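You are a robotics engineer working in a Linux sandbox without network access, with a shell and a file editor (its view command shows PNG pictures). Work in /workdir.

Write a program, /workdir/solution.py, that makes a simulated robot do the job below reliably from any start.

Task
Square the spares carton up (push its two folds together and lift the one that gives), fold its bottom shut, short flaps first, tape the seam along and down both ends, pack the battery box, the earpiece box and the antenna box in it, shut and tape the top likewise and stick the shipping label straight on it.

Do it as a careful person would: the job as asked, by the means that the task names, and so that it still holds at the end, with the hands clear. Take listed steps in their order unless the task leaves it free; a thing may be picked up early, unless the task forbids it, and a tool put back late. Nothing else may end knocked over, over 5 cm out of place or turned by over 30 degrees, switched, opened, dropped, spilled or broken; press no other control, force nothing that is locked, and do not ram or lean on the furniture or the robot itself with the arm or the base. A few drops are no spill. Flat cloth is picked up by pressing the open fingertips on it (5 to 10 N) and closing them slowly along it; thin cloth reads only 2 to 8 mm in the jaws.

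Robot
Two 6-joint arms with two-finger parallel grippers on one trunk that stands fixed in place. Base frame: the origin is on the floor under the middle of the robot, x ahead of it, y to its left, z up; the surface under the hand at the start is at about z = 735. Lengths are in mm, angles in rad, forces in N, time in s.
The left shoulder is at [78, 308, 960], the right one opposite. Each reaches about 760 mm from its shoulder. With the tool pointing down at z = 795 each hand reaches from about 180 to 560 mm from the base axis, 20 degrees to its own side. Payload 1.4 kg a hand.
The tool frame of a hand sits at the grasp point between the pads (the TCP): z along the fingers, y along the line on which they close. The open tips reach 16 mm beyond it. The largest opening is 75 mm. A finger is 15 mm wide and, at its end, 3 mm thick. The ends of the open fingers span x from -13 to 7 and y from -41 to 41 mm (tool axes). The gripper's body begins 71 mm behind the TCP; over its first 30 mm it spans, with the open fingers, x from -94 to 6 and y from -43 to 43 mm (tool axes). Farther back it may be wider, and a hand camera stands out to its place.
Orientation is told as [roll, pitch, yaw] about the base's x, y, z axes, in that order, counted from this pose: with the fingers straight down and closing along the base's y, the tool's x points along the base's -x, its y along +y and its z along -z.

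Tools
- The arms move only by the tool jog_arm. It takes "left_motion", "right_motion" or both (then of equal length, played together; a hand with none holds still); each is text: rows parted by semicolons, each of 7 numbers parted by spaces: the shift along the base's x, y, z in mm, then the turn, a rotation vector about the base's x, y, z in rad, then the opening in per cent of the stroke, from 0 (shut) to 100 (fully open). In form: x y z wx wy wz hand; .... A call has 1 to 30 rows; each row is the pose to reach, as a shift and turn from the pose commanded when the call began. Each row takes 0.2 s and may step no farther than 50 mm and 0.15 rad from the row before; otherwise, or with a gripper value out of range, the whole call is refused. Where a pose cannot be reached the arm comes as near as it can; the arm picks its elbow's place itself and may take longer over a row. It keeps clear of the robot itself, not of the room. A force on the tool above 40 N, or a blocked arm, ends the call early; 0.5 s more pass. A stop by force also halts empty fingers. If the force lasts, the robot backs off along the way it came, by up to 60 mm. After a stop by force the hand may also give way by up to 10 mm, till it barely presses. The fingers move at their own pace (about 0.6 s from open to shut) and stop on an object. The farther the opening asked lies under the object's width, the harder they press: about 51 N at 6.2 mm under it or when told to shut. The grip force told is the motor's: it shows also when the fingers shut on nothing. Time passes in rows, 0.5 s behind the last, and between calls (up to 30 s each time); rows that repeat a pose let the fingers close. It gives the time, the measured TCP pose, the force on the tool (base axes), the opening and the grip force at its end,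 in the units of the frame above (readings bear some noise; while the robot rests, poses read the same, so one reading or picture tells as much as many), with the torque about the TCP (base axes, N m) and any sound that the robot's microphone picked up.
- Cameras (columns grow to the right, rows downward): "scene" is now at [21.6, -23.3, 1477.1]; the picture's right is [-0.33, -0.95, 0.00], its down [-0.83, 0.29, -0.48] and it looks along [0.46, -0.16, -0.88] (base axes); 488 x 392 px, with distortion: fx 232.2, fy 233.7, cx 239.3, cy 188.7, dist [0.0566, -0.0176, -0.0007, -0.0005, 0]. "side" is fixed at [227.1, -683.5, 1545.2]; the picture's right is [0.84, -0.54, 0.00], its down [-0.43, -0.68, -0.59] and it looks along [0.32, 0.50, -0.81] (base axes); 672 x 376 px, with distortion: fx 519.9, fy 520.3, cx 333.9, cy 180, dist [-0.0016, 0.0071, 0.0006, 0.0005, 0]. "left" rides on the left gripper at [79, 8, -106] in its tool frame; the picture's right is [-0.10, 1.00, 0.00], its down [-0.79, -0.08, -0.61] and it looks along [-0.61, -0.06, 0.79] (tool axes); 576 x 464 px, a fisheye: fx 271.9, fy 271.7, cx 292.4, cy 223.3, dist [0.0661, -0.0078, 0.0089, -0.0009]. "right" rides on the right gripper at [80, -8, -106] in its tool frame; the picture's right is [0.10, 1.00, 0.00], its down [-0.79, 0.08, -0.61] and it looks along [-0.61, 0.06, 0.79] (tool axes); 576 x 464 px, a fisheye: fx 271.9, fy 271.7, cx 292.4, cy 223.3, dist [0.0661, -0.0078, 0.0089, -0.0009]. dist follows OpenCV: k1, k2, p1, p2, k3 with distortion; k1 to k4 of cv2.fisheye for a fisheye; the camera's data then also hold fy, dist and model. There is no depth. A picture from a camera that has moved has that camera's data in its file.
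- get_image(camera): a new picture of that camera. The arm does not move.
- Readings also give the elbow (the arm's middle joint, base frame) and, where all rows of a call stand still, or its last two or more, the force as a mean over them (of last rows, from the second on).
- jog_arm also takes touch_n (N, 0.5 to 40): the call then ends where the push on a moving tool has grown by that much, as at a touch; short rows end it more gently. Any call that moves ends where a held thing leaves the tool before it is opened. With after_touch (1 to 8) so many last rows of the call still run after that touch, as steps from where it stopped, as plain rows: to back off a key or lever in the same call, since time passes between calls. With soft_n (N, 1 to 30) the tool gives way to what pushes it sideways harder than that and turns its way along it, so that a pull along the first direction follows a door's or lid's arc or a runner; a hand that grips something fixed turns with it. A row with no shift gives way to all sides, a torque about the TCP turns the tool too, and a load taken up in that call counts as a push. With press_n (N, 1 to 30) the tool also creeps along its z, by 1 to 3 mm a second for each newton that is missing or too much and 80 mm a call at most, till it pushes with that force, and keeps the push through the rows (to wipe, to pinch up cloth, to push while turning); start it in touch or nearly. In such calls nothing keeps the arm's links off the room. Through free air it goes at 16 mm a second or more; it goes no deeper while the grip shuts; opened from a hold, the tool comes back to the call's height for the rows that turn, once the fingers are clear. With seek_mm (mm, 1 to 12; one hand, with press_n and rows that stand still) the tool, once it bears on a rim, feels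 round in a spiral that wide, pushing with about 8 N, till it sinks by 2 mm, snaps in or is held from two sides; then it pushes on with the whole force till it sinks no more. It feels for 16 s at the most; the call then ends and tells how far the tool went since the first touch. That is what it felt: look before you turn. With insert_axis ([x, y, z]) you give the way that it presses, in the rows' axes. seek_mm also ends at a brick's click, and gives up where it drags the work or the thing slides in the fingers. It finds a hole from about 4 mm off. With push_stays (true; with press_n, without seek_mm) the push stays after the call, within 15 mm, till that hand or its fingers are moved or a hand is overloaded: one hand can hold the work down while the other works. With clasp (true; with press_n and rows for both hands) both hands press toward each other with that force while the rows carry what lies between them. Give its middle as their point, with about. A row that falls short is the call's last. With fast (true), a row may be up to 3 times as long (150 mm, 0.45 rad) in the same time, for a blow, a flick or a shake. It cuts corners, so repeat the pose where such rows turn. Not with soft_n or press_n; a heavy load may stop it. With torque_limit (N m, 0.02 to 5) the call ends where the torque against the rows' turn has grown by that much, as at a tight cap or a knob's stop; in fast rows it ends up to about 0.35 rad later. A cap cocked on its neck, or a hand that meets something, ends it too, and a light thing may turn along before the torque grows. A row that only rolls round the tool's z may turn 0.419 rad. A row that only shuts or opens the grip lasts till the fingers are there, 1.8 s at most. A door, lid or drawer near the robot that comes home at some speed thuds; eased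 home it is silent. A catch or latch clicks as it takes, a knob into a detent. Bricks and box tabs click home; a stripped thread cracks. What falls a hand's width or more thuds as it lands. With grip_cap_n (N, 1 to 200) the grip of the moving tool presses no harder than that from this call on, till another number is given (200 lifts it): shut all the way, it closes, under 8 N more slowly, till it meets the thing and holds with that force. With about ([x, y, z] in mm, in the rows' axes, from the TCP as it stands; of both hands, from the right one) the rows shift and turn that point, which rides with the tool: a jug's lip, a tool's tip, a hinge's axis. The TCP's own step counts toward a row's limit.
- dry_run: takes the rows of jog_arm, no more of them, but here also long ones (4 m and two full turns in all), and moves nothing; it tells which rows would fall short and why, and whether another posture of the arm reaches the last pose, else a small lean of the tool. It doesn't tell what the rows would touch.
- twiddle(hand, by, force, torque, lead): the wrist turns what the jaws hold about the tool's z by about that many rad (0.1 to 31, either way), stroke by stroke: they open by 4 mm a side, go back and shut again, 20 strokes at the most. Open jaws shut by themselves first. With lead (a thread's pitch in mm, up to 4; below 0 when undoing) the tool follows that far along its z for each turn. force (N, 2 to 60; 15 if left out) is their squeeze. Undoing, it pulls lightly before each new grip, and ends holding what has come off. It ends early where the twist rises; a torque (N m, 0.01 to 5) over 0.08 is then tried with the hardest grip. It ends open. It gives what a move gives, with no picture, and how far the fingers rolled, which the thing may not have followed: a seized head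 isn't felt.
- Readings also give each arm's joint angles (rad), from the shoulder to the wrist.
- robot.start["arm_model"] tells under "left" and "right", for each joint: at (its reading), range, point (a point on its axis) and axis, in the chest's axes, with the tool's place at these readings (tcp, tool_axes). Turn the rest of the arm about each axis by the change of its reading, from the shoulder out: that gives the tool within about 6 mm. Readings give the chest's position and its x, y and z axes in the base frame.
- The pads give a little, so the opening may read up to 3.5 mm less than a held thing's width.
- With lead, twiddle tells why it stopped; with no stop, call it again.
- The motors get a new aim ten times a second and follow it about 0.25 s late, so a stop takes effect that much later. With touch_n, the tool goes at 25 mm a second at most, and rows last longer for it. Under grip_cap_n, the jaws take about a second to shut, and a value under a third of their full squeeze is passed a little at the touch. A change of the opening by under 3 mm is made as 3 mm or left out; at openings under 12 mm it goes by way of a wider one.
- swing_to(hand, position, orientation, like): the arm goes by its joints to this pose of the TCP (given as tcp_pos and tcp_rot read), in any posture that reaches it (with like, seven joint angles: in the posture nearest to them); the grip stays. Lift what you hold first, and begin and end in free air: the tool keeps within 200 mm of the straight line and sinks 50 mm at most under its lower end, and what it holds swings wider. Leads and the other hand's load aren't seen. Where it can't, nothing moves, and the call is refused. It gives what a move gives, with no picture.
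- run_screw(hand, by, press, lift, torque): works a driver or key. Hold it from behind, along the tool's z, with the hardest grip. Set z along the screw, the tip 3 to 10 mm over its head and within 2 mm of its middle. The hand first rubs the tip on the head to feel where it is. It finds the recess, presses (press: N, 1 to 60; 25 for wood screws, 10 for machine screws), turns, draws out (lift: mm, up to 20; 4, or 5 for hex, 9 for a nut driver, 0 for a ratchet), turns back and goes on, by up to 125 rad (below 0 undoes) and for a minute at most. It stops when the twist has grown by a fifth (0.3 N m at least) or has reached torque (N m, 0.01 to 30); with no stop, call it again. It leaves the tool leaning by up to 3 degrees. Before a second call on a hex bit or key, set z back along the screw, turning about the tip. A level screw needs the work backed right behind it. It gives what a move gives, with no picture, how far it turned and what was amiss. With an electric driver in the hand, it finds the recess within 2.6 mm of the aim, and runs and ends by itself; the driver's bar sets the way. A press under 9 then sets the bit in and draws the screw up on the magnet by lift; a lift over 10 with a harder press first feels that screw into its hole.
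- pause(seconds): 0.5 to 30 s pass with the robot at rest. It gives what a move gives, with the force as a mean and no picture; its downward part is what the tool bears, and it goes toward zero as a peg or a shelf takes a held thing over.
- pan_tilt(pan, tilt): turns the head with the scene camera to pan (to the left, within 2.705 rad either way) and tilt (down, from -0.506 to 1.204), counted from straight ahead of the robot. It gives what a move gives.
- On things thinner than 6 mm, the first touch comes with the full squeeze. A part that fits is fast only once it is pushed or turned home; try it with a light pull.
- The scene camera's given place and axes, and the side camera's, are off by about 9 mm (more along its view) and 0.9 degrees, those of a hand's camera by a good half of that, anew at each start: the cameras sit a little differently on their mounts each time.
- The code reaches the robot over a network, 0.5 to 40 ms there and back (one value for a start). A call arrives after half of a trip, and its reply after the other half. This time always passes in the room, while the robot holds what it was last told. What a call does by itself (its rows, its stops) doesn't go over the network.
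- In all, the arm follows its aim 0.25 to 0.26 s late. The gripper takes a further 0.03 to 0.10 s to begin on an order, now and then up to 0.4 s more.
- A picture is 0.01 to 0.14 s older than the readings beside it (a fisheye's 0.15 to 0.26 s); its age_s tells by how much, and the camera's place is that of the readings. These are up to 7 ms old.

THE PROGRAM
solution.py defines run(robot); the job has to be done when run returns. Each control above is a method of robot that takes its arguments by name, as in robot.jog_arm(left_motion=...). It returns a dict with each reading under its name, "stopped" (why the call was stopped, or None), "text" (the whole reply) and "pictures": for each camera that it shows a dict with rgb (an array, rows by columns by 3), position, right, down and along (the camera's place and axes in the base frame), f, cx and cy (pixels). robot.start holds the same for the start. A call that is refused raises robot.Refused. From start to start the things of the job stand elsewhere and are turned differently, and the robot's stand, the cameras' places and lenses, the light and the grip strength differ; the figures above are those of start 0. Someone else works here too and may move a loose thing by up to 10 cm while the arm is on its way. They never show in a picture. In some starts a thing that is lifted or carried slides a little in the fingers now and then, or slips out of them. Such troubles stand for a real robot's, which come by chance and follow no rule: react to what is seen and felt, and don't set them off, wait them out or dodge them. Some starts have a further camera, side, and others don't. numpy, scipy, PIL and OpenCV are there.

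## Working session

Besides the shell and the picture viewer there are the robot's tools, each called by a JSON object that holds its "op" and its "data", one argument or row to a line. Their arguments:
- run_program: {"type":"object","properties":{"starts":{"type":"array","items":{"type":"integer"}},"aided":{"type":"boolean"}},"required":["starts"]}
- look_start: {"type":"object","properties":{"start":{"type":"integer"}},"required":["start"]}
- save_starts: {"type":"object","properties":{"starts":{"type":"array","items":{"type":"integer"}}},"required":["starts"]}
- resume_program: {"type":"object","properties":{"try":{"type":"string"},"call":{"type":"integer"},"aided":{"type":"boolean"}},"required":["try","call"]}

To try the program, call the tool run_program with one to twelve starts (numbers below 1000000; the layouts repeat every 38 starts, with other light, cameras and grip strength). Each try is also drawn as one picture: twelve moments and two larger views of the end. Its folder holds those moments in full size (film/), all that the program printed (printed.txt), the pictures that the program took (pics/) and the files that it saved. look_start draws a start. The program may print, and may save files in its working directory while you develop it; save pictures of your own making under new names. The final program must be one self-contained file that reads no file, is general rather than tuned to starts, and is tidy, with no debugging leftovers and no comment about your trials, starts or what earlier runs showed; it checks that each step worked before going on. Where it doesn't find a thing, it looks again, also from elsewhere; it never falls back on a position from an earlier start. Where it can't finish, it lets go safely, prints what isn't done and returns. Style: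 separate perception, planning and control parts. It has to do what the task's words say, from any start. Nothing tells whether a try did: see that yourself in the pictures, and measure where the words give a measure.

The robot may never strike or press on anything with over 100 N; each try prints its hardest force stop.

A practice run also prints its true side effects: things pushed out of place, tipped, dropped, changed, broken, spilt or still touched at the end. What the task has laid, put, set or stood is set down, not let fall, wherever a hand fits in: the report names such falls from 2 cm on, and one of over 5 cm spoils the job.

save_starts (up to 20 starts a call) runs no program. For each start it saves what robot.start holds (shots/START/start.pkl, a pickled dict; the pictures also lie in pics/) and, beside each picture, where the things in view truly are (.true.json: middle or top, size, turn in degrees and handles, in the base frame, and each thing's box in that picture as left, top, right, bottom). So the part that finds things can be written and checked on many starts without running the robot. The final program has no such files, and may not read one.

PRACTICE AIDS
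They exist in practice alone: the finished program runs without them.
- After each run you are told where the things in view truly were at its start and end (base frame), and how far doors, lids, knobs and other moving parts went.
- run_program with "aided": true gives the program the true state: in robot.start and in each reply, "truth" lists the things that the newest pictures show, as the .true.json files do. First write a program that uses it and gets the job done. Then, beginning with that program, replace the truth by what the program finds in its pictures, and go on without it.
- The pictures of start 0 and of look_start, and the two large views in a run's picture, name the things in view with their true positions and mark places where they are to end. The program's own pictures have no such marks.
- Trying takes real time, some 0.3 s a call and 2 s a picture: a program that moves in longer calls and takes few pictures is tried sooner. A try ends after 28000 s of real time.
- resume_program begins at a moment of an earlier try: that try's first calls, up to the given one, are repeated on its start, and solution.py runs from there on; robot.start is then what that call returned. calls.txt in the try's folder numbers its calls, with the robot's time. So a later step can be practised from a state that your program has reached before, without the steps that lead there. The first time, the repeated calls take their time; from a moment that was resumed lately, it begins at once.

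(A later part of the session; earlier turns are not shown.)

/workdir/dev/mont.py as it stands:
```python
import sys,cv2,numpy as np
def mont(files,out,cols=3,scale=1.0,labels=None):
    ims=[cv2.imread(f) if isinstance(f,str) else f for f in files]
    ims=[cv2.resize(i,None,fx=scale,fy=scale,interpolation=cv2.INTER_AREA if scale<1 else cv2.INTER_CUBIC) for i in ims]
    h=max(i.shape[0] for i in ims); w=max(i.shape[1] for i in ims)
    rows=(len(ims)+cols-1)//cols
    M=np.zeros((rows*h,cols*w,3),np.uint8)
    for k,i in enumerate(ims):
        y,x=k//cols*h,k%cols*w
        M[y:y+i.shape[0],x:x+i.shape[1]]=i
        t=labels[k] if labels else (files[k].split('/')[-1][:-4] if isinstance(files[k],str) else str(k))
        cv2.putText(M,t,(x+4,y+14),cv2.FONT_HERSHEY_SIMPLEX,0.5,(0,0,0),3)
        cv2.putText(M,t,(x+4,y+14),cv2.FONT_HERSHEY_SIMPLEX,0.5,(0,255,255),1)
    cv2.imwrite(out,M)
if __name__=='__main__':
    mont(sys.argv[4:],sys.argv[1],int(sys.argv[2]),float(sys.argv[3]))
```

View /workdir/v/a.png

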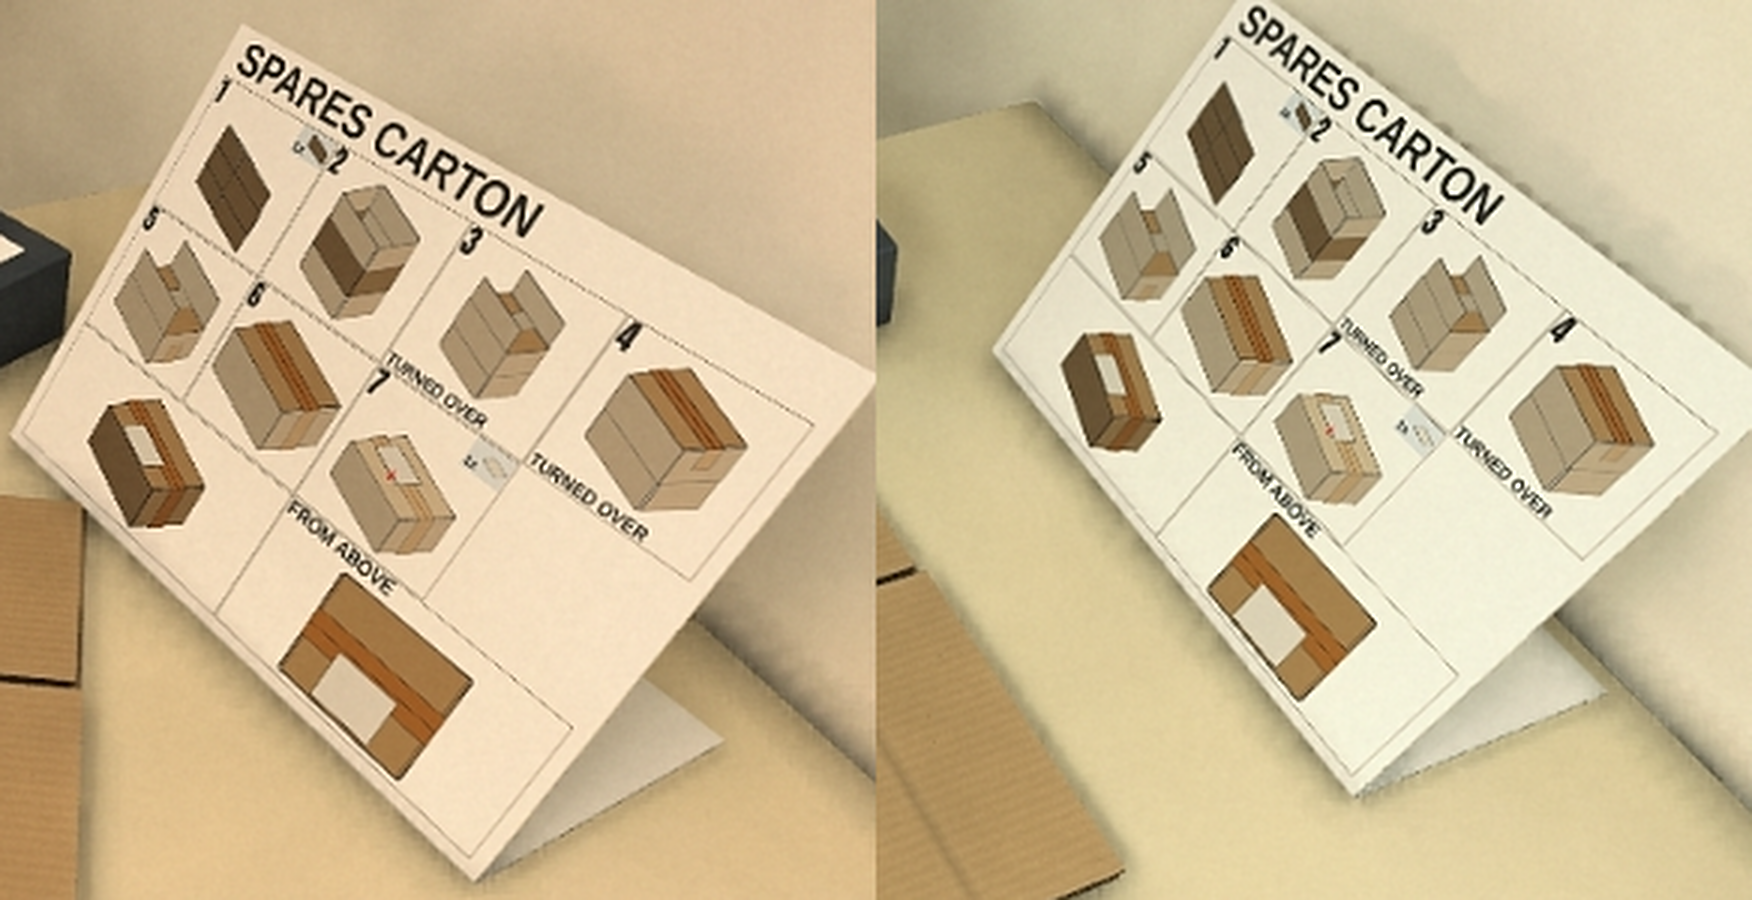

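```bash
cd /workdir; python3 - <<'E'
import json,glob,pickle,os
for i in [23,9,15]:
    T={}
    for f in glob.glob(f'shots/{i}/pics/*.true.json'):
        for t in json.load(open(f))['things']: T[t['name']]=t
    for n,t in T.items():
        t.pop('box',None)
        if i==23 or n in('spares carton','red tape gun','leaflet','label feeder'): print(i,t)
for i in range(38):
    T={}
    for f in glob.glob(f'shots/{i}/pics/*.true.json'):
        for t in json.load(open(f))['things']: T[t['name']]=t
    d=pickle.load(open(f'shots/{i}/start.pkl','rb'))
    print(i,[(n,T[n]['centre'],T[n]['size'],T[n]['yaw']) for n in ('spares carton','leaflet','label feeder') if n in T], d['left_tcp_pos'],d['right_tcp_pos'])
E
python3 -c "
import sys; sys.path.insert(0,'dev')
from mont import *
mont([f'shots/{i}/pics/000_scene.png' for i in range(9,29)],'v/a.png',5,0.8,[str(i) for i in range(9,29)])
mont([f'shots/{i}/pics/000_side.png' for i in [9,21,23,25,15,37]],'v/b.png',2,1.3,[str(i) for i in [9,21,23,25,15,37]])
"
```

```text
23 {'name': 'spares carton', 'centre': [400.0, -95.0, 737.0], 'size': [240.0, 101.0, 4.0], 'yaw': -90.0, 'tilt': 0, 'foot_top_z': [735.0, 738.0]}
23 {'name': 'battery box', 'centre': [295.0, 110.0, 749.0], 'size': [90.0, 52.0, 28.0], 'yaw': 0.0, 'tilt': 0, 'foot_top_z': [735.0, 763.0]}
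23 {'name': 'spares carton inside', 'top': [355.0, -95.0, 823.0], 'size': [228.0, 158.0], 'yaw': -90.0}
23 {'name': 'earpiece box', 'centre': [443.0, 87.0, 751.0], 'size': [70.0, 50.0, 32.0], 'yaw': -73.0, 'tilt': 0, 'foot_top_z': [735.0, 767.0]}
23 {'name': 'antenna box', 'centre': [368.0, 259.0, 748.0], 'size': [120.0, 34.0, 26.0], 'yaw': 5.0, 'tilt': 0, 'foot_top_z': [735.0, 761.0]}
23 {'name': 'shipping label', 'centre': [550.0, 150.0, 810.0], 'size': [76.0, 114.0, 0.0], 'yaw': -90.0, 'tilt': 0, 'foot_top_z': [809.0, 811.0]}
23 {'name': 'spares carton front bottom flap', 'centre': [306.0, -95.0, 737.0], 'handles': [[271.0, -56.0, 737.0]], 'moves': 'turns', 'axis': [0.0, 1.0, 0.0], 'pivot': [349.0, -95.0, 737.0], 'now': 0.0, 'shut_open': [90.0, 0.0]}
23 {'name': 'spares carton left bottom flap', 'centre': [310.0, -60.0, 744.0], 'handles': [[275.0, -87.0, 745.0]], 'moves': 'turns', 'axis': [0.0, -1.0, 0.03], 'pivot': [353.0, -60.0, 744.0], 'now': 0.0, 'shut_open': [90.0, 0.0]}
23 {'name': 'spares carton left wall', 'centre': [400.0, -60.0, 744.0], 'moves': 'turns', 'axis': [-1.0, 0.0, 0.0], 'pivot': [400.0, -145.0, 745.0], 'now': 2.0, 'shut_open': [90.0, 0.0]}
23 {'name': 'spares carton back bottom flap', 'centre': [306.0, -265.0, 747.0], 'handles': [[271.0, -304.0, 747.0]], 'moves': 'turns', 'axis': [0.0, -1.0, 0.0], 'pivot': [349.0, -265.0, 747.0], 'now': 0.0, 'shut_open': [90.0, 0.0]}
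23 {'name': 'spares carton back wall', 'centre': [400.0, -265.0, 747.0], 'moves': 'turns', 'axis': [-1.0, 0.0, 0.0], 'pivot': [400.0, -385.0, 745.0], 'now': 178.0, 'shut_open': [90.0, 0.0]}
23 {'name': 'spares carton left top flap', 'centre': [490.0, -60.0, 744.0], 'handles': [[525.0, -60.0, 744.0]], 'moves': 'turns', 'axis': [0.0, 1.0, -0.03], 'pivot': [447.0, -60.0, 744.0], 'now': 0.0, 'shut_open': [90.0, 0.0]}
23 {'name': 'spares carton front top flap', 'centre': [494.0, -95.0, 737.0], 'handles': [[529.0, -95.0, 737.0]], 'moves': 'turns', 'axis': [0.0, -1.0, 0.0], 'pivot': [451.0, -95.0, 737.0], 'now': 0.0, 'shut_open': [90.0, 0.0]}
23 {'name': 'spares carton back top flap', 'centre': [494.0, -265.0, 747.0], 'handles': [[529.0, -265.0, 747.0]], 'moves': 'turns', 'axis': [0.0, 1.0, 0.0], 'pivot': [451.0, -265.0, 747.0], 'now': 0.0, 'shut_open': [90.0, 0.0]}
23 {'name': 'label feeder', 'centre': [576.0, 150.0, 772.0], 'size': [120.0, 118.0, 75.0], 'yaw': -90.0, 'tilt': 0, 'foot_top_z': [735.0, 810.0]}
23 {'name': 'red tape gun', 'centre': [414.0, -516.0, 764.0], 'size': [307.0, 125.0, 58.0], 'yaw': 10.0, 'tilt': 0, 'foot_top_z': [735.0, 793.0], 'handles': [[325.0, -549.0, 764.0]]}
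9 {'name': 'spares carton', 'centre': [425.0, -102.0, 737.0], 'size': [240.0, 101.0, 4.0], 'yaw': -66.0, 'tilt': 0, 'foot_top_z': [735.0, 738.0]}
9 {'name': 'red tape gun', 'centre': [494.0, -480.0, 764.0], 'size': [307.0, 125.0, 58.0], 'yaw': 19.0, 'tilt': 0, 'foot_top_z': [735.0, 793.0], 'handles': [[412.0, -528.0, 764.0]]}
15 {'name': 'spares carton', 'centre': [408.0, -106.0, 737.0], 'size': [240.0, 101.0, 4.0], 'yaw': -5.0, 'tilt': 0, 'foot_top_z': [735.0, 738.0]}
15 {'name': 'label feeder', 'centre': [617.0, 274.0, 772.0], 'size': [120.0, 118.0, 75.0], 'yaw': -105.0, 'tilt': 0, 'foot_top_z': [735.0, 810.0]}
0 [] [282.5, 427.4, 996.5] [296.4, -154.1, 987.7]
1 [] [359.0, 162.6, 950.2] [306.8, -125.8, 949.9]
2 [('spares carton', [469.0, -236.0, 737.0], [240.0, 101.0, 4.0], -99.0)] [325.9, 68.9, 951.1] [292.7, -264.5, 1008.7]
3 [('spares carton', [537.0, -185.0, 737.0], [240.0, 101.0, 4.0], -95.0)] [347.7, 492.7, 950.1] [289.8, -164.9, 999.0]
4 [('spares carton', [378.0, -79.0, 737.0], [240.0, 101.0, 4.0], -73.0)] [235.9, 490.3, 985.0] [323.3, -83.0, 950.5]
5 [('spares carton', [450.0, -145.0, 737.0], [240.0, 101.0, 4.0], -90.0), ('label feeder', [626.0, 100.0, 772.0], [120.0, 118.0, 75.0], -90.0)] [356.9, 167.3, 950.3] [309.8, -122.5, 950.4]
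6 [('spares carton', [471.0, -204.0, 737.0], [240.0, 101.0, 4.0], -91.0)] [287.7, 430.1, 949.3] [337.8, -203.2, 971.4]
7 [('spares carton', [516.0, -115.0, 737.0], [240.0, 101.0, 4.0], -98.0)] [297.1, 152.8, 976.7] [359.7, -161.6, 950.3]
8 [('spares carton', [450.0, -195.0, 737.0], [240.0, 101.0, 4.0], -90.0), ('label feeder', [626.0, 50.0, 772.0], [120.0, 118.0, 75.0], -90.0)] [320.4, 90.5, 950.7] [307.9, -246.4, 998.8]
9 [('spares carton', [425.0, -102.0, 737.0], [240.0, 101.0, 4.0], -66.0)] [258.8, 468.4, 987.0] [350.7, -179.2, 950.1]
10 [('spares carton', [500.0, -145.0, 737.0], [240.0, 101.0, 4.0], -90.0)] [365.3, 156.3, 952.2] [355.9, -171.6, 950.2]
11 [('spares carton', [474.0, -201.0, 737.0], [240.0, 101.0, 4.0], -92.0), ('label feeder', [662.0, 10.0, 772.0], [120.0, 118.0, 75.0], -88.0)] [288.4, 422.5, 1007.2] [338.1, -201.7, 949.9]
12 [('spares carton', [461.0, -180.0, 737.0], [240.0, 101.0, 4.0], -105.0)] [358.2, 484.7, 950.0] [372.0, -274.6, 950.0]
13 [('spares carton', [488.0, -232.0, 737.0], [240.0, 101.0, 4.0], -110.0)] [289.9, 417.6, 989.2] [300.6, -255.8, 1022.9]
14 [('spares carton', [450.0, -95.0, 737.0], [240.0, 101.0, 4.0], -90.0), ('label feeder', [626.0, 150.0, 772.0], [120.0, 118.0, 75.0], -90.0)] [372.2, 228.0, 950.3] [304.4, -137.9, 982.2]
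15 [('spares carton', [408.0, -106.0, 737.0], [240.0, 101.0, 4.0], -5.0), ('label feeder', [617.0, 274.0, 772.0], [120.0, 118.0, 75.0], -105.0)] [331.6, 216.3, 978.5] [266.4, -61.6, 987.4]
16 [('spares carton', [371.0, -128.0, 737.0], [240.0, 101.0, 4.0], -64.0)] [262.0, 459.3, 993.0] [358.3, -166.1, 949.9]
17 [('spares carton', [443.0, -152.0, 737.0], [240.0, 101.0, 4.0], -105.0)] [341.5, 506.9, 950.3] [253.8, -99.3, 1020.6]
18 [('spares carton', [515.0, -261.0, 737.0], [240.0, 101.0, 4.0], -92.0)] [379.9, 446.1, 948.1] [324.4, -224.2, 1010.7]
19 [('spares carton', [421.0, -137.0, 737.0], [240.0, 101.0, 4.0], -84.0)] [310.4, 125.8, 980.7] [353.2, -174.5, 950.1]
20 [('spares carton', [418.0, -141.0, 737.0], [240.0, 101.0, 4.0], -83.0)] [335.1, 514.4, 949.6] [296.6, -151.2, 1022.6]
21 [('spares carton', [405.0, -264.0, 737.0], [240.0, 101.0, 4.0], -59.0), ('leaflet', [756.0, -222.0, 868.0], [420.0, 193.0, 265.0], -87.0)] [300.1, 400.3, 950.0] [344.4, -260.9, 950.7]
22 [('spares carton', [389.0, -172.0, 737.0], [240.0, 101.0, 4.0], -84.0)] [312.1, 116.7, 950.7] [367.8, -247.7, 949.9]
23 [('spares carton', [400.0, -95.0, 737.0], [240.0, 101.0, 4.0], -90.0), ('label feeder', [576.0, 150.0, 772.0], [120.0, 118.0, 75.0], -90.0)] [256.1, 470.3, 987.0] [308.2, -129.1, 950.8]
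24 [('spares carton', [450.0, -195.0, 737.0], [240.0, 101.0, 4.0], -90.0)] [316.9, 101.1, 950.5] [344.9, -193.1, 950.3]
25 [('spares carton', [384.0, -200.0, 737.0], [240.0, 101.0, 4.0], -78.0), ('leaflet', [772.0, -207.0, 868.0], [420.0, 193.0, 265.0], -84.0)] [367.7, 469.0, 949.5] [365.2, -210.5, 949.6]
26 [('spares carton', [500.0, -195.0, 737.0], [240.0, 101.0, 4.0], -90.0)] [358.5, 477.3, 950.2] [323.4, -225.1, 1010.6]
27 [('spares carton', [400.0, -195.0, 737.0], [240.0, 101.0, 4.0], -90.0)] [360.0, 474.6, 949.6] [291.6, -162.3, 1025.9]
28 [('spares carton', [432.0, -117.0, 737.0], [240.0, 101.0, 4.0], -75.0)] [260.8, 460.7, 1004.3] [303.8, -137.5, 972.4]
29 [('spares carton', [474.0, -96.0, 737.0], [240.0, 101.0, 4.0], -81.0)] [255.4, 471.1, 974.6] [314.7, -107.0, 949.8]
30 [('spares carton', [378.0, -159.0, 737.0], [240.0, 101.0, 4.0], -68.0)] [347.9, 497.3, 950.7] [303.6, -136.4, 991.6]
31 [('spares carton', [511.0, -139.0, 737.0], [240.0, 101.0, 4.0], -90.0)] [338.0, 512.8, 949.4] [337.7, -202.3, 949.9]
32 [('spares carton', [455.0, -82.0, 737.0], [240.0, 101.0, 4.0], -75.0)] [296.7, 151.8, 1017.9] [264.0, -70.8, 973.1]
33 [('spares carton', [500.0, -245.0, 737.0], [240.0, 101.0, 4.0], -90.0)] [373.1, 452.5, 948.4] [316.1, -236.5, 1018.3]
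34 [('spares carton', [447.0, -221.0, 737.0], [240.0, 101.0, 4.0], -91.0)] [367.4, 463.0, 948.7] [355.1, -252.9, 950.5]
35 [('spares carton', [360.0, -89.0, 737.0], [240.0, 101.0, 4.0], -82.0), ('label feeder', [666.0, 153.0, 772.0], [120.0, 118.0, 75.0], -106.0)] [362.8, 160.9, 950.0] [313.9, -113.6, 994.7]
36 [('spares carton', [421.0, -185.0, 737.0], [240.0, 101.0, 4.0], -78.0)] [280.7, 437.0, 1007.0] [321.1, -229.3, 997.0]
37 [('spares carton', [340.0, -128.0, 737.0], [240.0, 101.0, 4.0], -86.0)] [313.9, 107.0, 981.1] [311.6, -117.6, 950.5]
```

View /workdir/v/a.png

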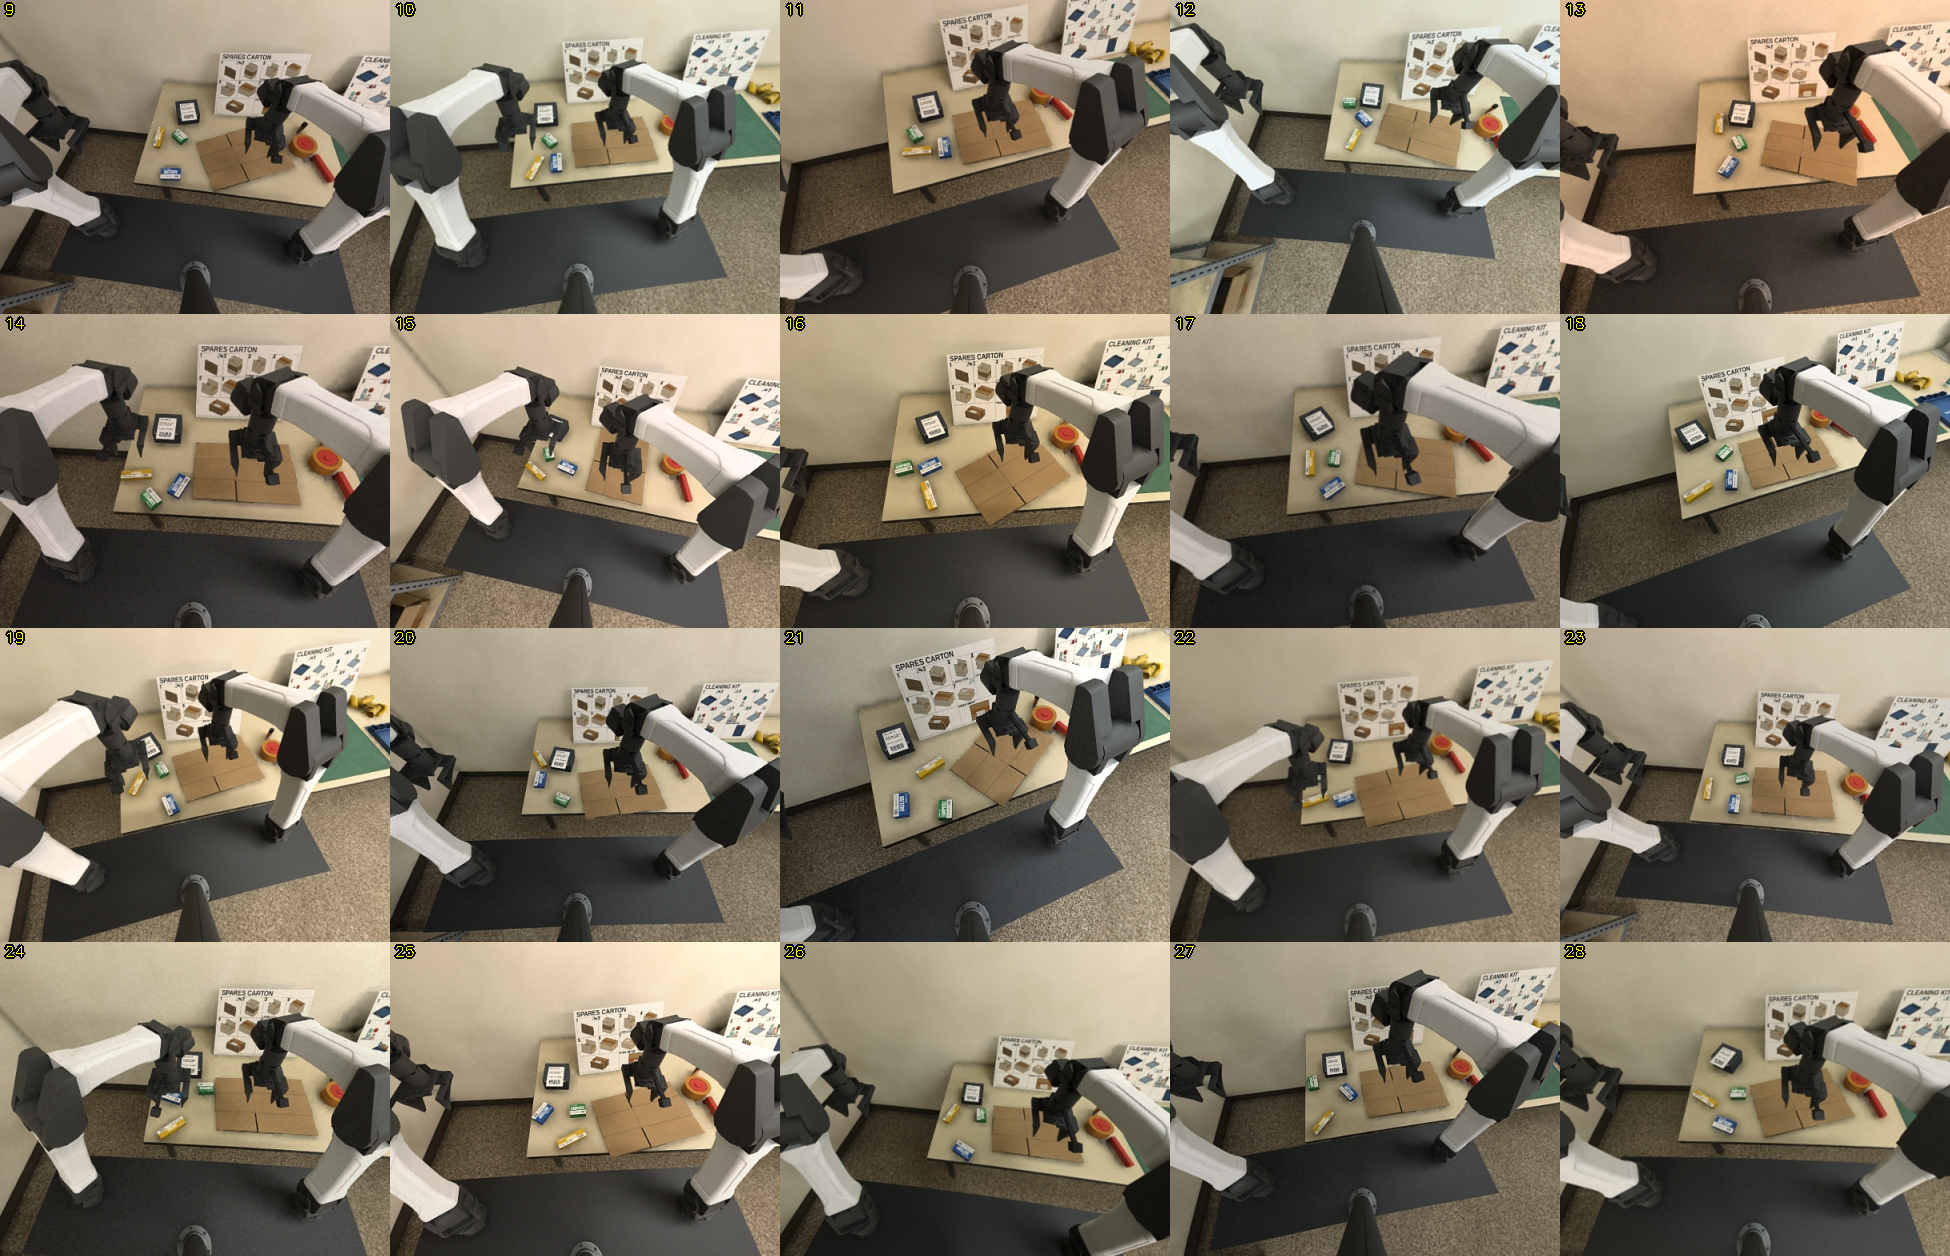

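View /workdir/v/b.png

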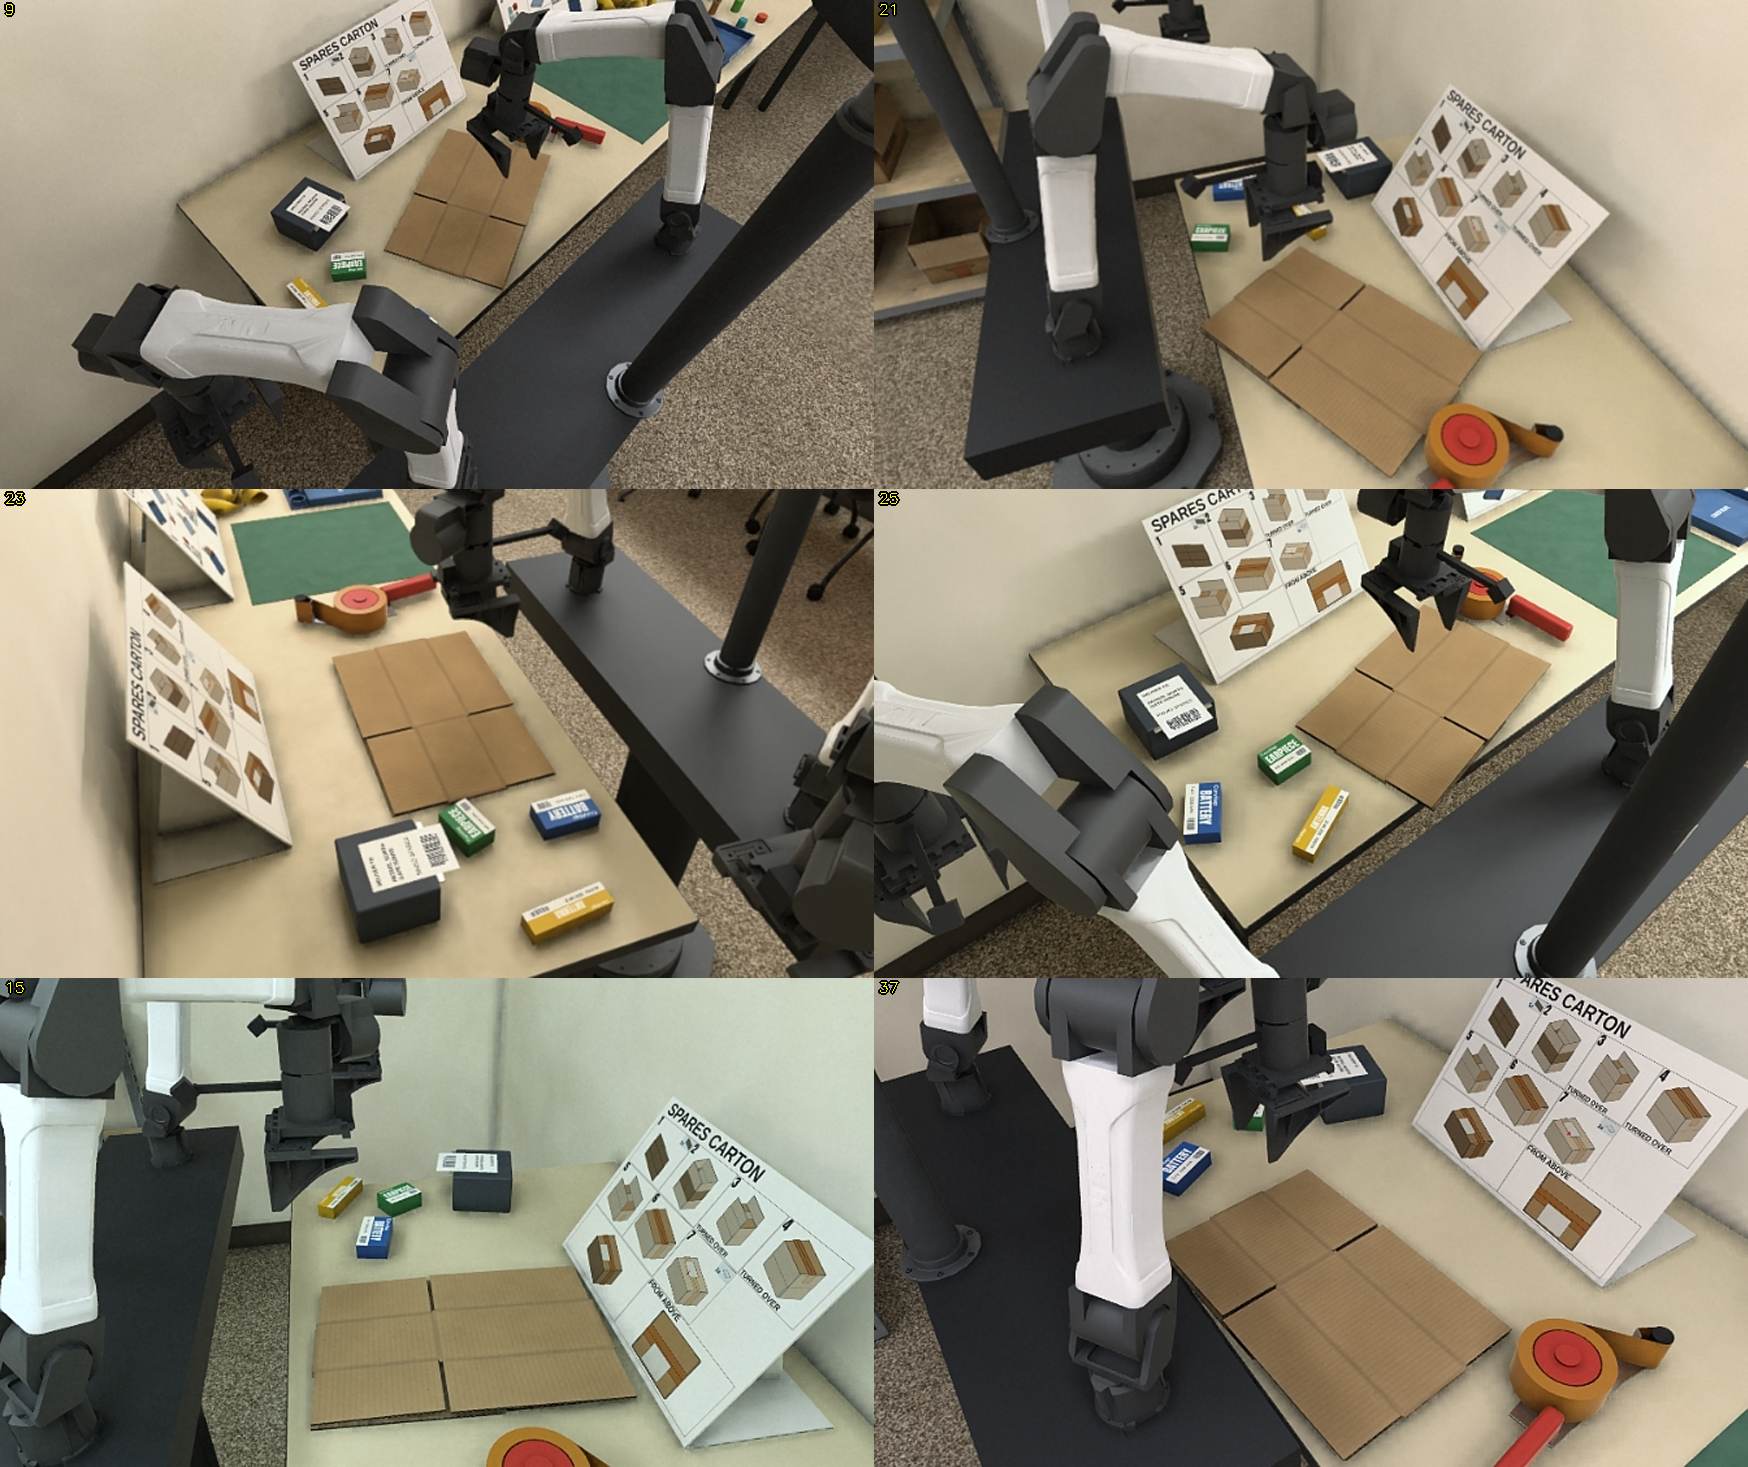

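```bash
cd /workdir; cat > dev/k0.py <<'E'
import pickle,numpy as np
from scipy.spatial.transform import Rotation as Rot
np.set_printoptions(precision=3,suppress=True,linewidth=150)
for s in [0,5]:
  d=pickle.load(open(f'shots/{s}/start.pkl','rb'))
  for h in ['left','right']:
    m=d['arm_model'][h]
    at=np.array(m['at']); P=np.array(m['point']); A=np.array(m['axis']); tcp=np.array(m['tcp']); R=np.array(m['tool_axes']).T
    q=np.array([0,0,0,np.pi/2,0,np.pi/2,0])
    Rr=np.eye(3); t=np.zeros(3)
    print(h)
    for i in range(7):
        if i==2: continue
        print(i,Rr@P[i]+t,Rr@A[i])
        r=Rot.from_rotvec(A[i]/np.linalg.norm(A[i])*(q[i]-at[i])).as_matrix()
        t=t+Rr@(P[i]-r@P[i]); Rr=Rr@r
    print(Rr@tcp+t,(Rr@R).T.ravel())
  print(d['chest position'],d['head pan, tilt'],d['pictures']['scene']['position'])
E
python3 dev/k0.py
python3 - <<'E'
import pickle
for i in range(0,38,3):
    d=pickle.load(open(f'shots/{i}/start.pkl','rb'))
    p=d['pictures']
    print(i,d['chest position'],d['head pan, tilt'],[(c,p[c]['rgb'].shape[:2],p[c]['f'],p[c]['position'].round().tolist() if c in('scene','side') else '') for c in p])
E
```

```text
left
0 [ 60.  300.  -40.9] [ 0.  0. -1.]
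1 [ 79.996 299.991   0.   ] [0. 1. 0.]
3 [ 80.007 299.943 263.979] [ 0.  1. -0.]
4 [324.99  299.995 323.989] [ 0.  1. -0.]
5 [398.956 300.008 363.51 ] [-0.  0.  1.]
6 [434.292 299.95  324.032] [-1.  0. -0.]
[565.244 299.916 279.955] [ 0.  0. -1.  0.  1.  0.  1. -0.  0.]
right
0 [  60.  -300.   -40.9] [0. 0. 1.]
1 [  79.948 -299.967    0.   ] [-0.  1.  0.]
3 [  80.008 -299.968  264.054] [-0.  1. -0.]
4 [ 325.006 -299.979  324.047] [-0.  1. -0.]
5 [ 399.037 -299.993  363.58 ] [ 0.  0. -1.]
6 [ 434.307 -299.995  324.06 ] [1. 0. 0.]
[ 565.346 -300.006  280.072] [ 0. -0. -1. -0.  1. -0.  1.  0.  0.]
[-0.0, 0.1, 960.1] [-0.332, 1.066] [  21.6  -23.3 1477.1]
left
0 [ 60.  300.  -40.9] [ 0.  0. -1.]
1 [ 79.945 299.982   0.   ] [0. 1. 0.]
3 [ 80.006 299.946 264.01 ] [ 0.  1. -0.]
4 [325.001 299.899 323.961] [ 0.  1. -0.]
5 [398.942 299.977 363.516] [ 0. -0.  1.]
6 [434.302 299.936 324.013] [-1. -0.  0.]
[565.244 300.015 280.035] [-0.  0. -1. -0.  1.  0.  1.  0. -0.]
right
0 [  60.  -300.   -40.9] [0. 0. 1.]
1 [  79.962 -299.978    0.   ] [-0.  1.  0.]
3 [  80.031 -299.962  264.006] [-0.  1.  0.]
4 [ 325.014 -300.018  323.997] [-0.  1.  0.]
5 [ 399.055 -299.988  363.485] [ 0.  0. -1.]
6 [ 434.314 -299.996  323.986] [1. 0. 0.]
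[ 565.279 -299.993  279.973] [ 0. -0. -1. -0.  1.  0.  1.  0.  0.]
[-0.1, -0.0, 960.2] [0.007, 1.028] [  28.5    0.5 1479.9]
0 [-0.0, 0.1, 960.1] [-0.332, 1.066] [('scene', (392, 488), 232.2, [22.0, -23.0, 1477.0]), ('right', (464, 576), 271.9, ''), ('left', (464, 576), 271.9, ''), ('side', (376, 672), 519.9, [227.0, -684.0, 1545.0])]
3 [-0.1, 0.0, 959.9] [-0.363, 0.881] [('scene', (392, 488), 205.8, [33.0, -30.0, 1492.0]), ('right', (464, 576), 271.9, ''), ('left', (464, 576), 271.9, ''), ('side', (376, 672), 519.9, [-55.0, -864.0, 1739.0])]
6 [-0.0, -0.1, 960.1] [0.042, 0.923] [('scene', (392, 488), 240.8, [36.0, 3.0, 1488.0]), ('right', (464, 576), 271.9, ''), ('left', (464, 576), 271.9, ''), ('side', (376, 672), 499.9, [310.0, -730.0, 1541.0])]
9 [-0.0, 0.1, 960.0] [0.14, 1.07] [('scene', (392, 488), 212.0, [25.0, 10.0, 1477.0]), ('right', (464, 576), 271.9, ''), ('left', (464, 576), 271.9, ''), ('side', (376, 672), 389.5, [-29.0, 418.0, 1653.0])]
12 [0.2, -0.0, 960.1] [0.068, 1.19] [('scene', (392, 488), 190.9, [15.0, 4.0, 1469.0]), ('right', (464, 576), 271.9, ''), ('left', (464, 576), 271.9, ''), ('side', (376, 672), 519.9, [339.0, -875.0, 1470.0])]
15 [0.0, 0.0, 959.9] [0.194, 1.042] [('scene', (392, 488), 201.1, [26.0, 14.0, 1479.0]), ('right', (464, 576), 271.9, ''), ('left', (464, 576), 271.9, ''), ('side', (376, 672), 471.2, [338.0, -741.0, 1344.0])]
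18 [0.0, -0.1, 959.8] [-0.318, 0.991] [('scene', (392, 488), 239.0, [27.0, -24.0, 1483.0]), ('right', (464, 576), 271.9, ''), ('left', (464, 576), 271.9, ''), ('side', (376, 672), 441.7, [152.0, -825.0, 1411.0])]
21 [-0.1, -0.1, 960.1] [-0.374, 1.084] [('scene', (392, 488), 255.0, [19.0, -26.0, 1476.0]), ('right', (464, 576), 271.9, ''), ('left', (464, 576), 271.9, ''), ('side', (376, 672), 419.6, [225.0, -854.0, 1501.0])]
24 [-0.1, -0.0, 959.9] [0.058, 1.011] [('scene', (392, 488), 238.1, [30.0, 4.0, 1481.0]), ('right', (464, 576), 271.9, ''), ('left', (464, 576), 271.9, ''), ('side', (376, 672), 519.5, [215.0, -728.0, 1509.0])]
27 [0.1, -0.1, 960.0] [-0.148, 1.098] [('scene', (392, 488), 196.8, [22.0, -10.0, 1475.0]), ('right', (464, 576), 271.9, ''), ('left', (464, 576), 271.9, ''), ('side', (376, 672), 519.9, [68.0, -1040.0, 1659.0])]
30 [-0.1, 0.0, 960.1] [0.012, 1.038] [('scene', (392, 488), 192.7, [28.0, 1.0, 1479.0]), ('right', (464, 576), 271.9, ''), ('left', (464, 576), 271.9, ''), ('side', (376, 672), 519.9, [208.0, -732.0, 1524.0])]
33 [0.0, 0.1, 960.0] [-0.171, 1.012] [('scene', (392, 488), 197.9, [29.0, -13.0, 1481.0]), ('right', (464, 576), 271.9, ''), ('left', (464, 576), 271.9, ''), ('side', (376, 672), 497.3, [233.0, 475.0, 1701.0])]
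36 [-0.1, 0.1, 960.1] [0.0, 1.002] [('scene', (392, 488), 209.6, [30.0, 0.0, 1482.0]), ('right', (464, 576), 271.9, ''), ('left', (464, 576), 271.9, ''), ('side', (376, 672), 519.9, [40.0, -754.0, 1405.0])]
```

```bash
cd /workdir; cat > dev/kin.py <<'E'
import numpy as np
from scipy.spatial.transform import Rotation as Rot

EX, EY, EZ = np.eye(3)
DOWN = np.diag([-1.0, 1.0, -1.0])          # tool axes with the fingers straight down
AHEAD = np.array([[0, 0, 1.0], [0, 1, 0], [-1, 0, 0]])
BASE = {'left': np.array([60.0, 300.0, 960.0]), 'right': np.array([60.0, -300.0, 960.0])}
LIMIT_LO = np.array([-2.58, -1.535, -1.535, -1.535, -1.535, -2.059])
LIMIT_HI = np.array([2.58, 2.059, 1.483, 1.535, 1.535, 2.059])
UPPER, FORE, FORE_BEND = 264.0, np.hypot(245, 60), np.arctan2(60, 245)

def vec(*a): return np.array(a, float)
def unit(v): return np.asarray(v, float) / np.linalg.norm(v)
def rot(axis, angle): return Rot.from_rotvec(unit(axis) * angle).as_matrix()
def rx(a): return rot(EX, a)
def ry(a): return rot(EY, a)
def rz(a): return rot(EZ, a)
def rotvec(R): return Rot.from_matrix(R).as_rotvec()
def from_rpy(rpy): return Rot.from_euler('xyz', rpy).as_matrix() @ DOWN
def to_rpy(R): return Rot.from_matrix(R @ DOWN).as_euler('xyz')

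def frame(z, x):
    z = unit(z); x = unit(x - z * (np.asarray(x) @ z))
    return np.column_stack([x, np.cross(z, x), z])

def joints_of(hand, q):
    s = 1 if hand == 'right' else -1
    return vec(s * q[0], q[1], q[3] - np.pi / 2, q[4], s * (q[5] - np.pi / 2), s * q[6])

def readings_of(hand, a):
    s = 1 if hand == 'right' else -1
    return [s * a[0], a[1], 0.0, a[2] + np.pi / 2, a[3], s * a[4] + np.pi / 2, s * a[5]]

def chain(hand, a):
    R = rz(a[0]); pts = [BASE[hand] + R @ vec(20, 0, 0)]
    for turn, link in ((ry(a[1]), (0, 0, 264)), (ry(a[2]), (245, 0, 60)), (ry(a[3]), (74, 0, 0)),
                       (rz(-a[4]) @ rx(a[5]), (166.3, 0, -44))):
        R = R @ turn
        pts.append(pts[-1] + R @ vec(*link))
    return pts, R @ AHEAD

def fk(hand, a):
    pts, R = chain(hand, a)
    return pts[-1], R

def ik(hand, p, R):
    """Joint angles and the least margin to a limit in rad (below 0: out of reach)."""
    w = p - 166.3 * R[:, 2] - 44 * R[:, 0] - BASE[hand]
    a0 = np.arctan2(w[1], w[0])
    M = rz(-a0) @ R @ AHEAD.T
    a4 = -np.arcsin(np.clip(M[1, 0], -1, 1))
    pitch = np.arctan2(-M[2, 0], M[0, 0])
    a5 = np.arctan2(-M[1, 2], M[1, 1])
    r = np.hypot(w[0], w[1]) - 20 - 74 * np.cos(pitch)
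    h = w[2] + 74 * np.sin(pitch)
    d = np.hypot(r, h)
    c = (d * d - UPPER ** 2 - FORE ** 2) / (2 * UPPER * FORE)
    bend = np.arccos(np.clip(c, -1, 1))
    a1 = np.arctan2(r, h) - np.arctan2(FORE * np.sin(bend), UPPER + FORE * np.cos(bend))
    a2 = bend - np.pi / 2 + FORE_BEND
    a = vec(a0, a1, a2, pitch - a1 - a2, a4, a5)
    margin = min((a - LIMIT_LO).min(), (LIMIT_HI - a).min(), (UPPER + FORE - 8 - d) / 100)
    return a, margin
E
python3 - <<'E'
import sys; sys.path.insert(0,'dev')
from kin import *
import pickle
np.set_printoptions(precision=3,suppress=True)
for s in [0,1,2]:
  d=pickle.load(open(f'shots/{s}/start.pkl','rb'))
  for h in ['left','right']:
    a=joints_of(h,d[h+'_joint angles']); p,R=fk(h,a)
    print(p-d[h+'_tcp_pos'],to_rpy(R)-d[h+'_tcp_rot'],ik(h,p,R)[0]-a)
rng=np.random.default_rng(0)
e=0
for i in range(500):
    a=rng.uniform([-1,-.3,-1,-1.4,-1.4,-2],[1,1.2,1,1.4,1.4,2]); p,R=fk('left',a); b,m=ik('left',p,R); e+=np.abs(a-b).max()>1e-6
print(e)
E
cat > solution.py <<'E'
import sys,time,os
sys.path.insert(0,'/workdir/dev')
import numpy as np
def run(robot):
    print(os.getcwd(), os.path.exists('/workdir/dev/kin.py'))
    print([m for m in dir(robot) if not m.startswith('_')])
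    print(robot.start.keys())
    t=time.time()
    r=robot.jog_arm(right_motion='0 -40 0 0 0 0 100; 0 -80 0 0 0 0 100; 0 -120 0 0 0 0 100')
    print(time.time()-t, r['text'], list(r.keys()), list(r.get('pictures',{}).keys()))
    t=time.time()
    r=robot.jog_arm(right_motion='0 -40 0 0 0 0 100; 0 -80 0 0 0 0 100; 0 -120 0 0 0 0 100;0 -160 0 0 0 0 100;0 -200 0 0 0 0 100;0 -240 0 0 0 0 100;0 -280 0 0 0 0 100')
    print(time.time()-t, r['text'])
    t=time.time()
    r=robot.get_image(camera='right')
    print(time.time()-t, r['text'], list(r.keys()))
    print(r.get('truth'))
    r=robot.dry_run(right_motion='600 0 0 0 0 0 100')
    print(r)
    r=robot.get_image(camera='scene')
    r=robot.pan_tilt(pan=-0.3,tilt=1.0)
    print(r['text'],list(r.get('pictures',{}).keys()))
E
```

```text
[-0.05  -0.086 -0.242] [-0.002  0.002  0.002] [ 0. -0.  0. -0.  0.  0.]
[0.056 0.195 0.182] [0.001 0.    0.002] [ 0.  0.  0.  0. -0.  0.]
[0.498 0.093 0.013] [-0.001 -0.001 -0.   ] [ 0. -0.  0.  0.  0.  0.]
[0.131 0.331 0.465] [ 0.    -0.002 -0.   ] [-0.  0.  0.  0.  0.  0.]
[ 0.079  0.178 -0.27 ] [ 0.     0.002 -0.001] [ 0.  0.  0. -0.  0.  0.]
[-0.14   0.213 -0.12 ] [ 0.001 -0.     0.001] [-0. -0.  0.  0. -0. -0.]
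4
```

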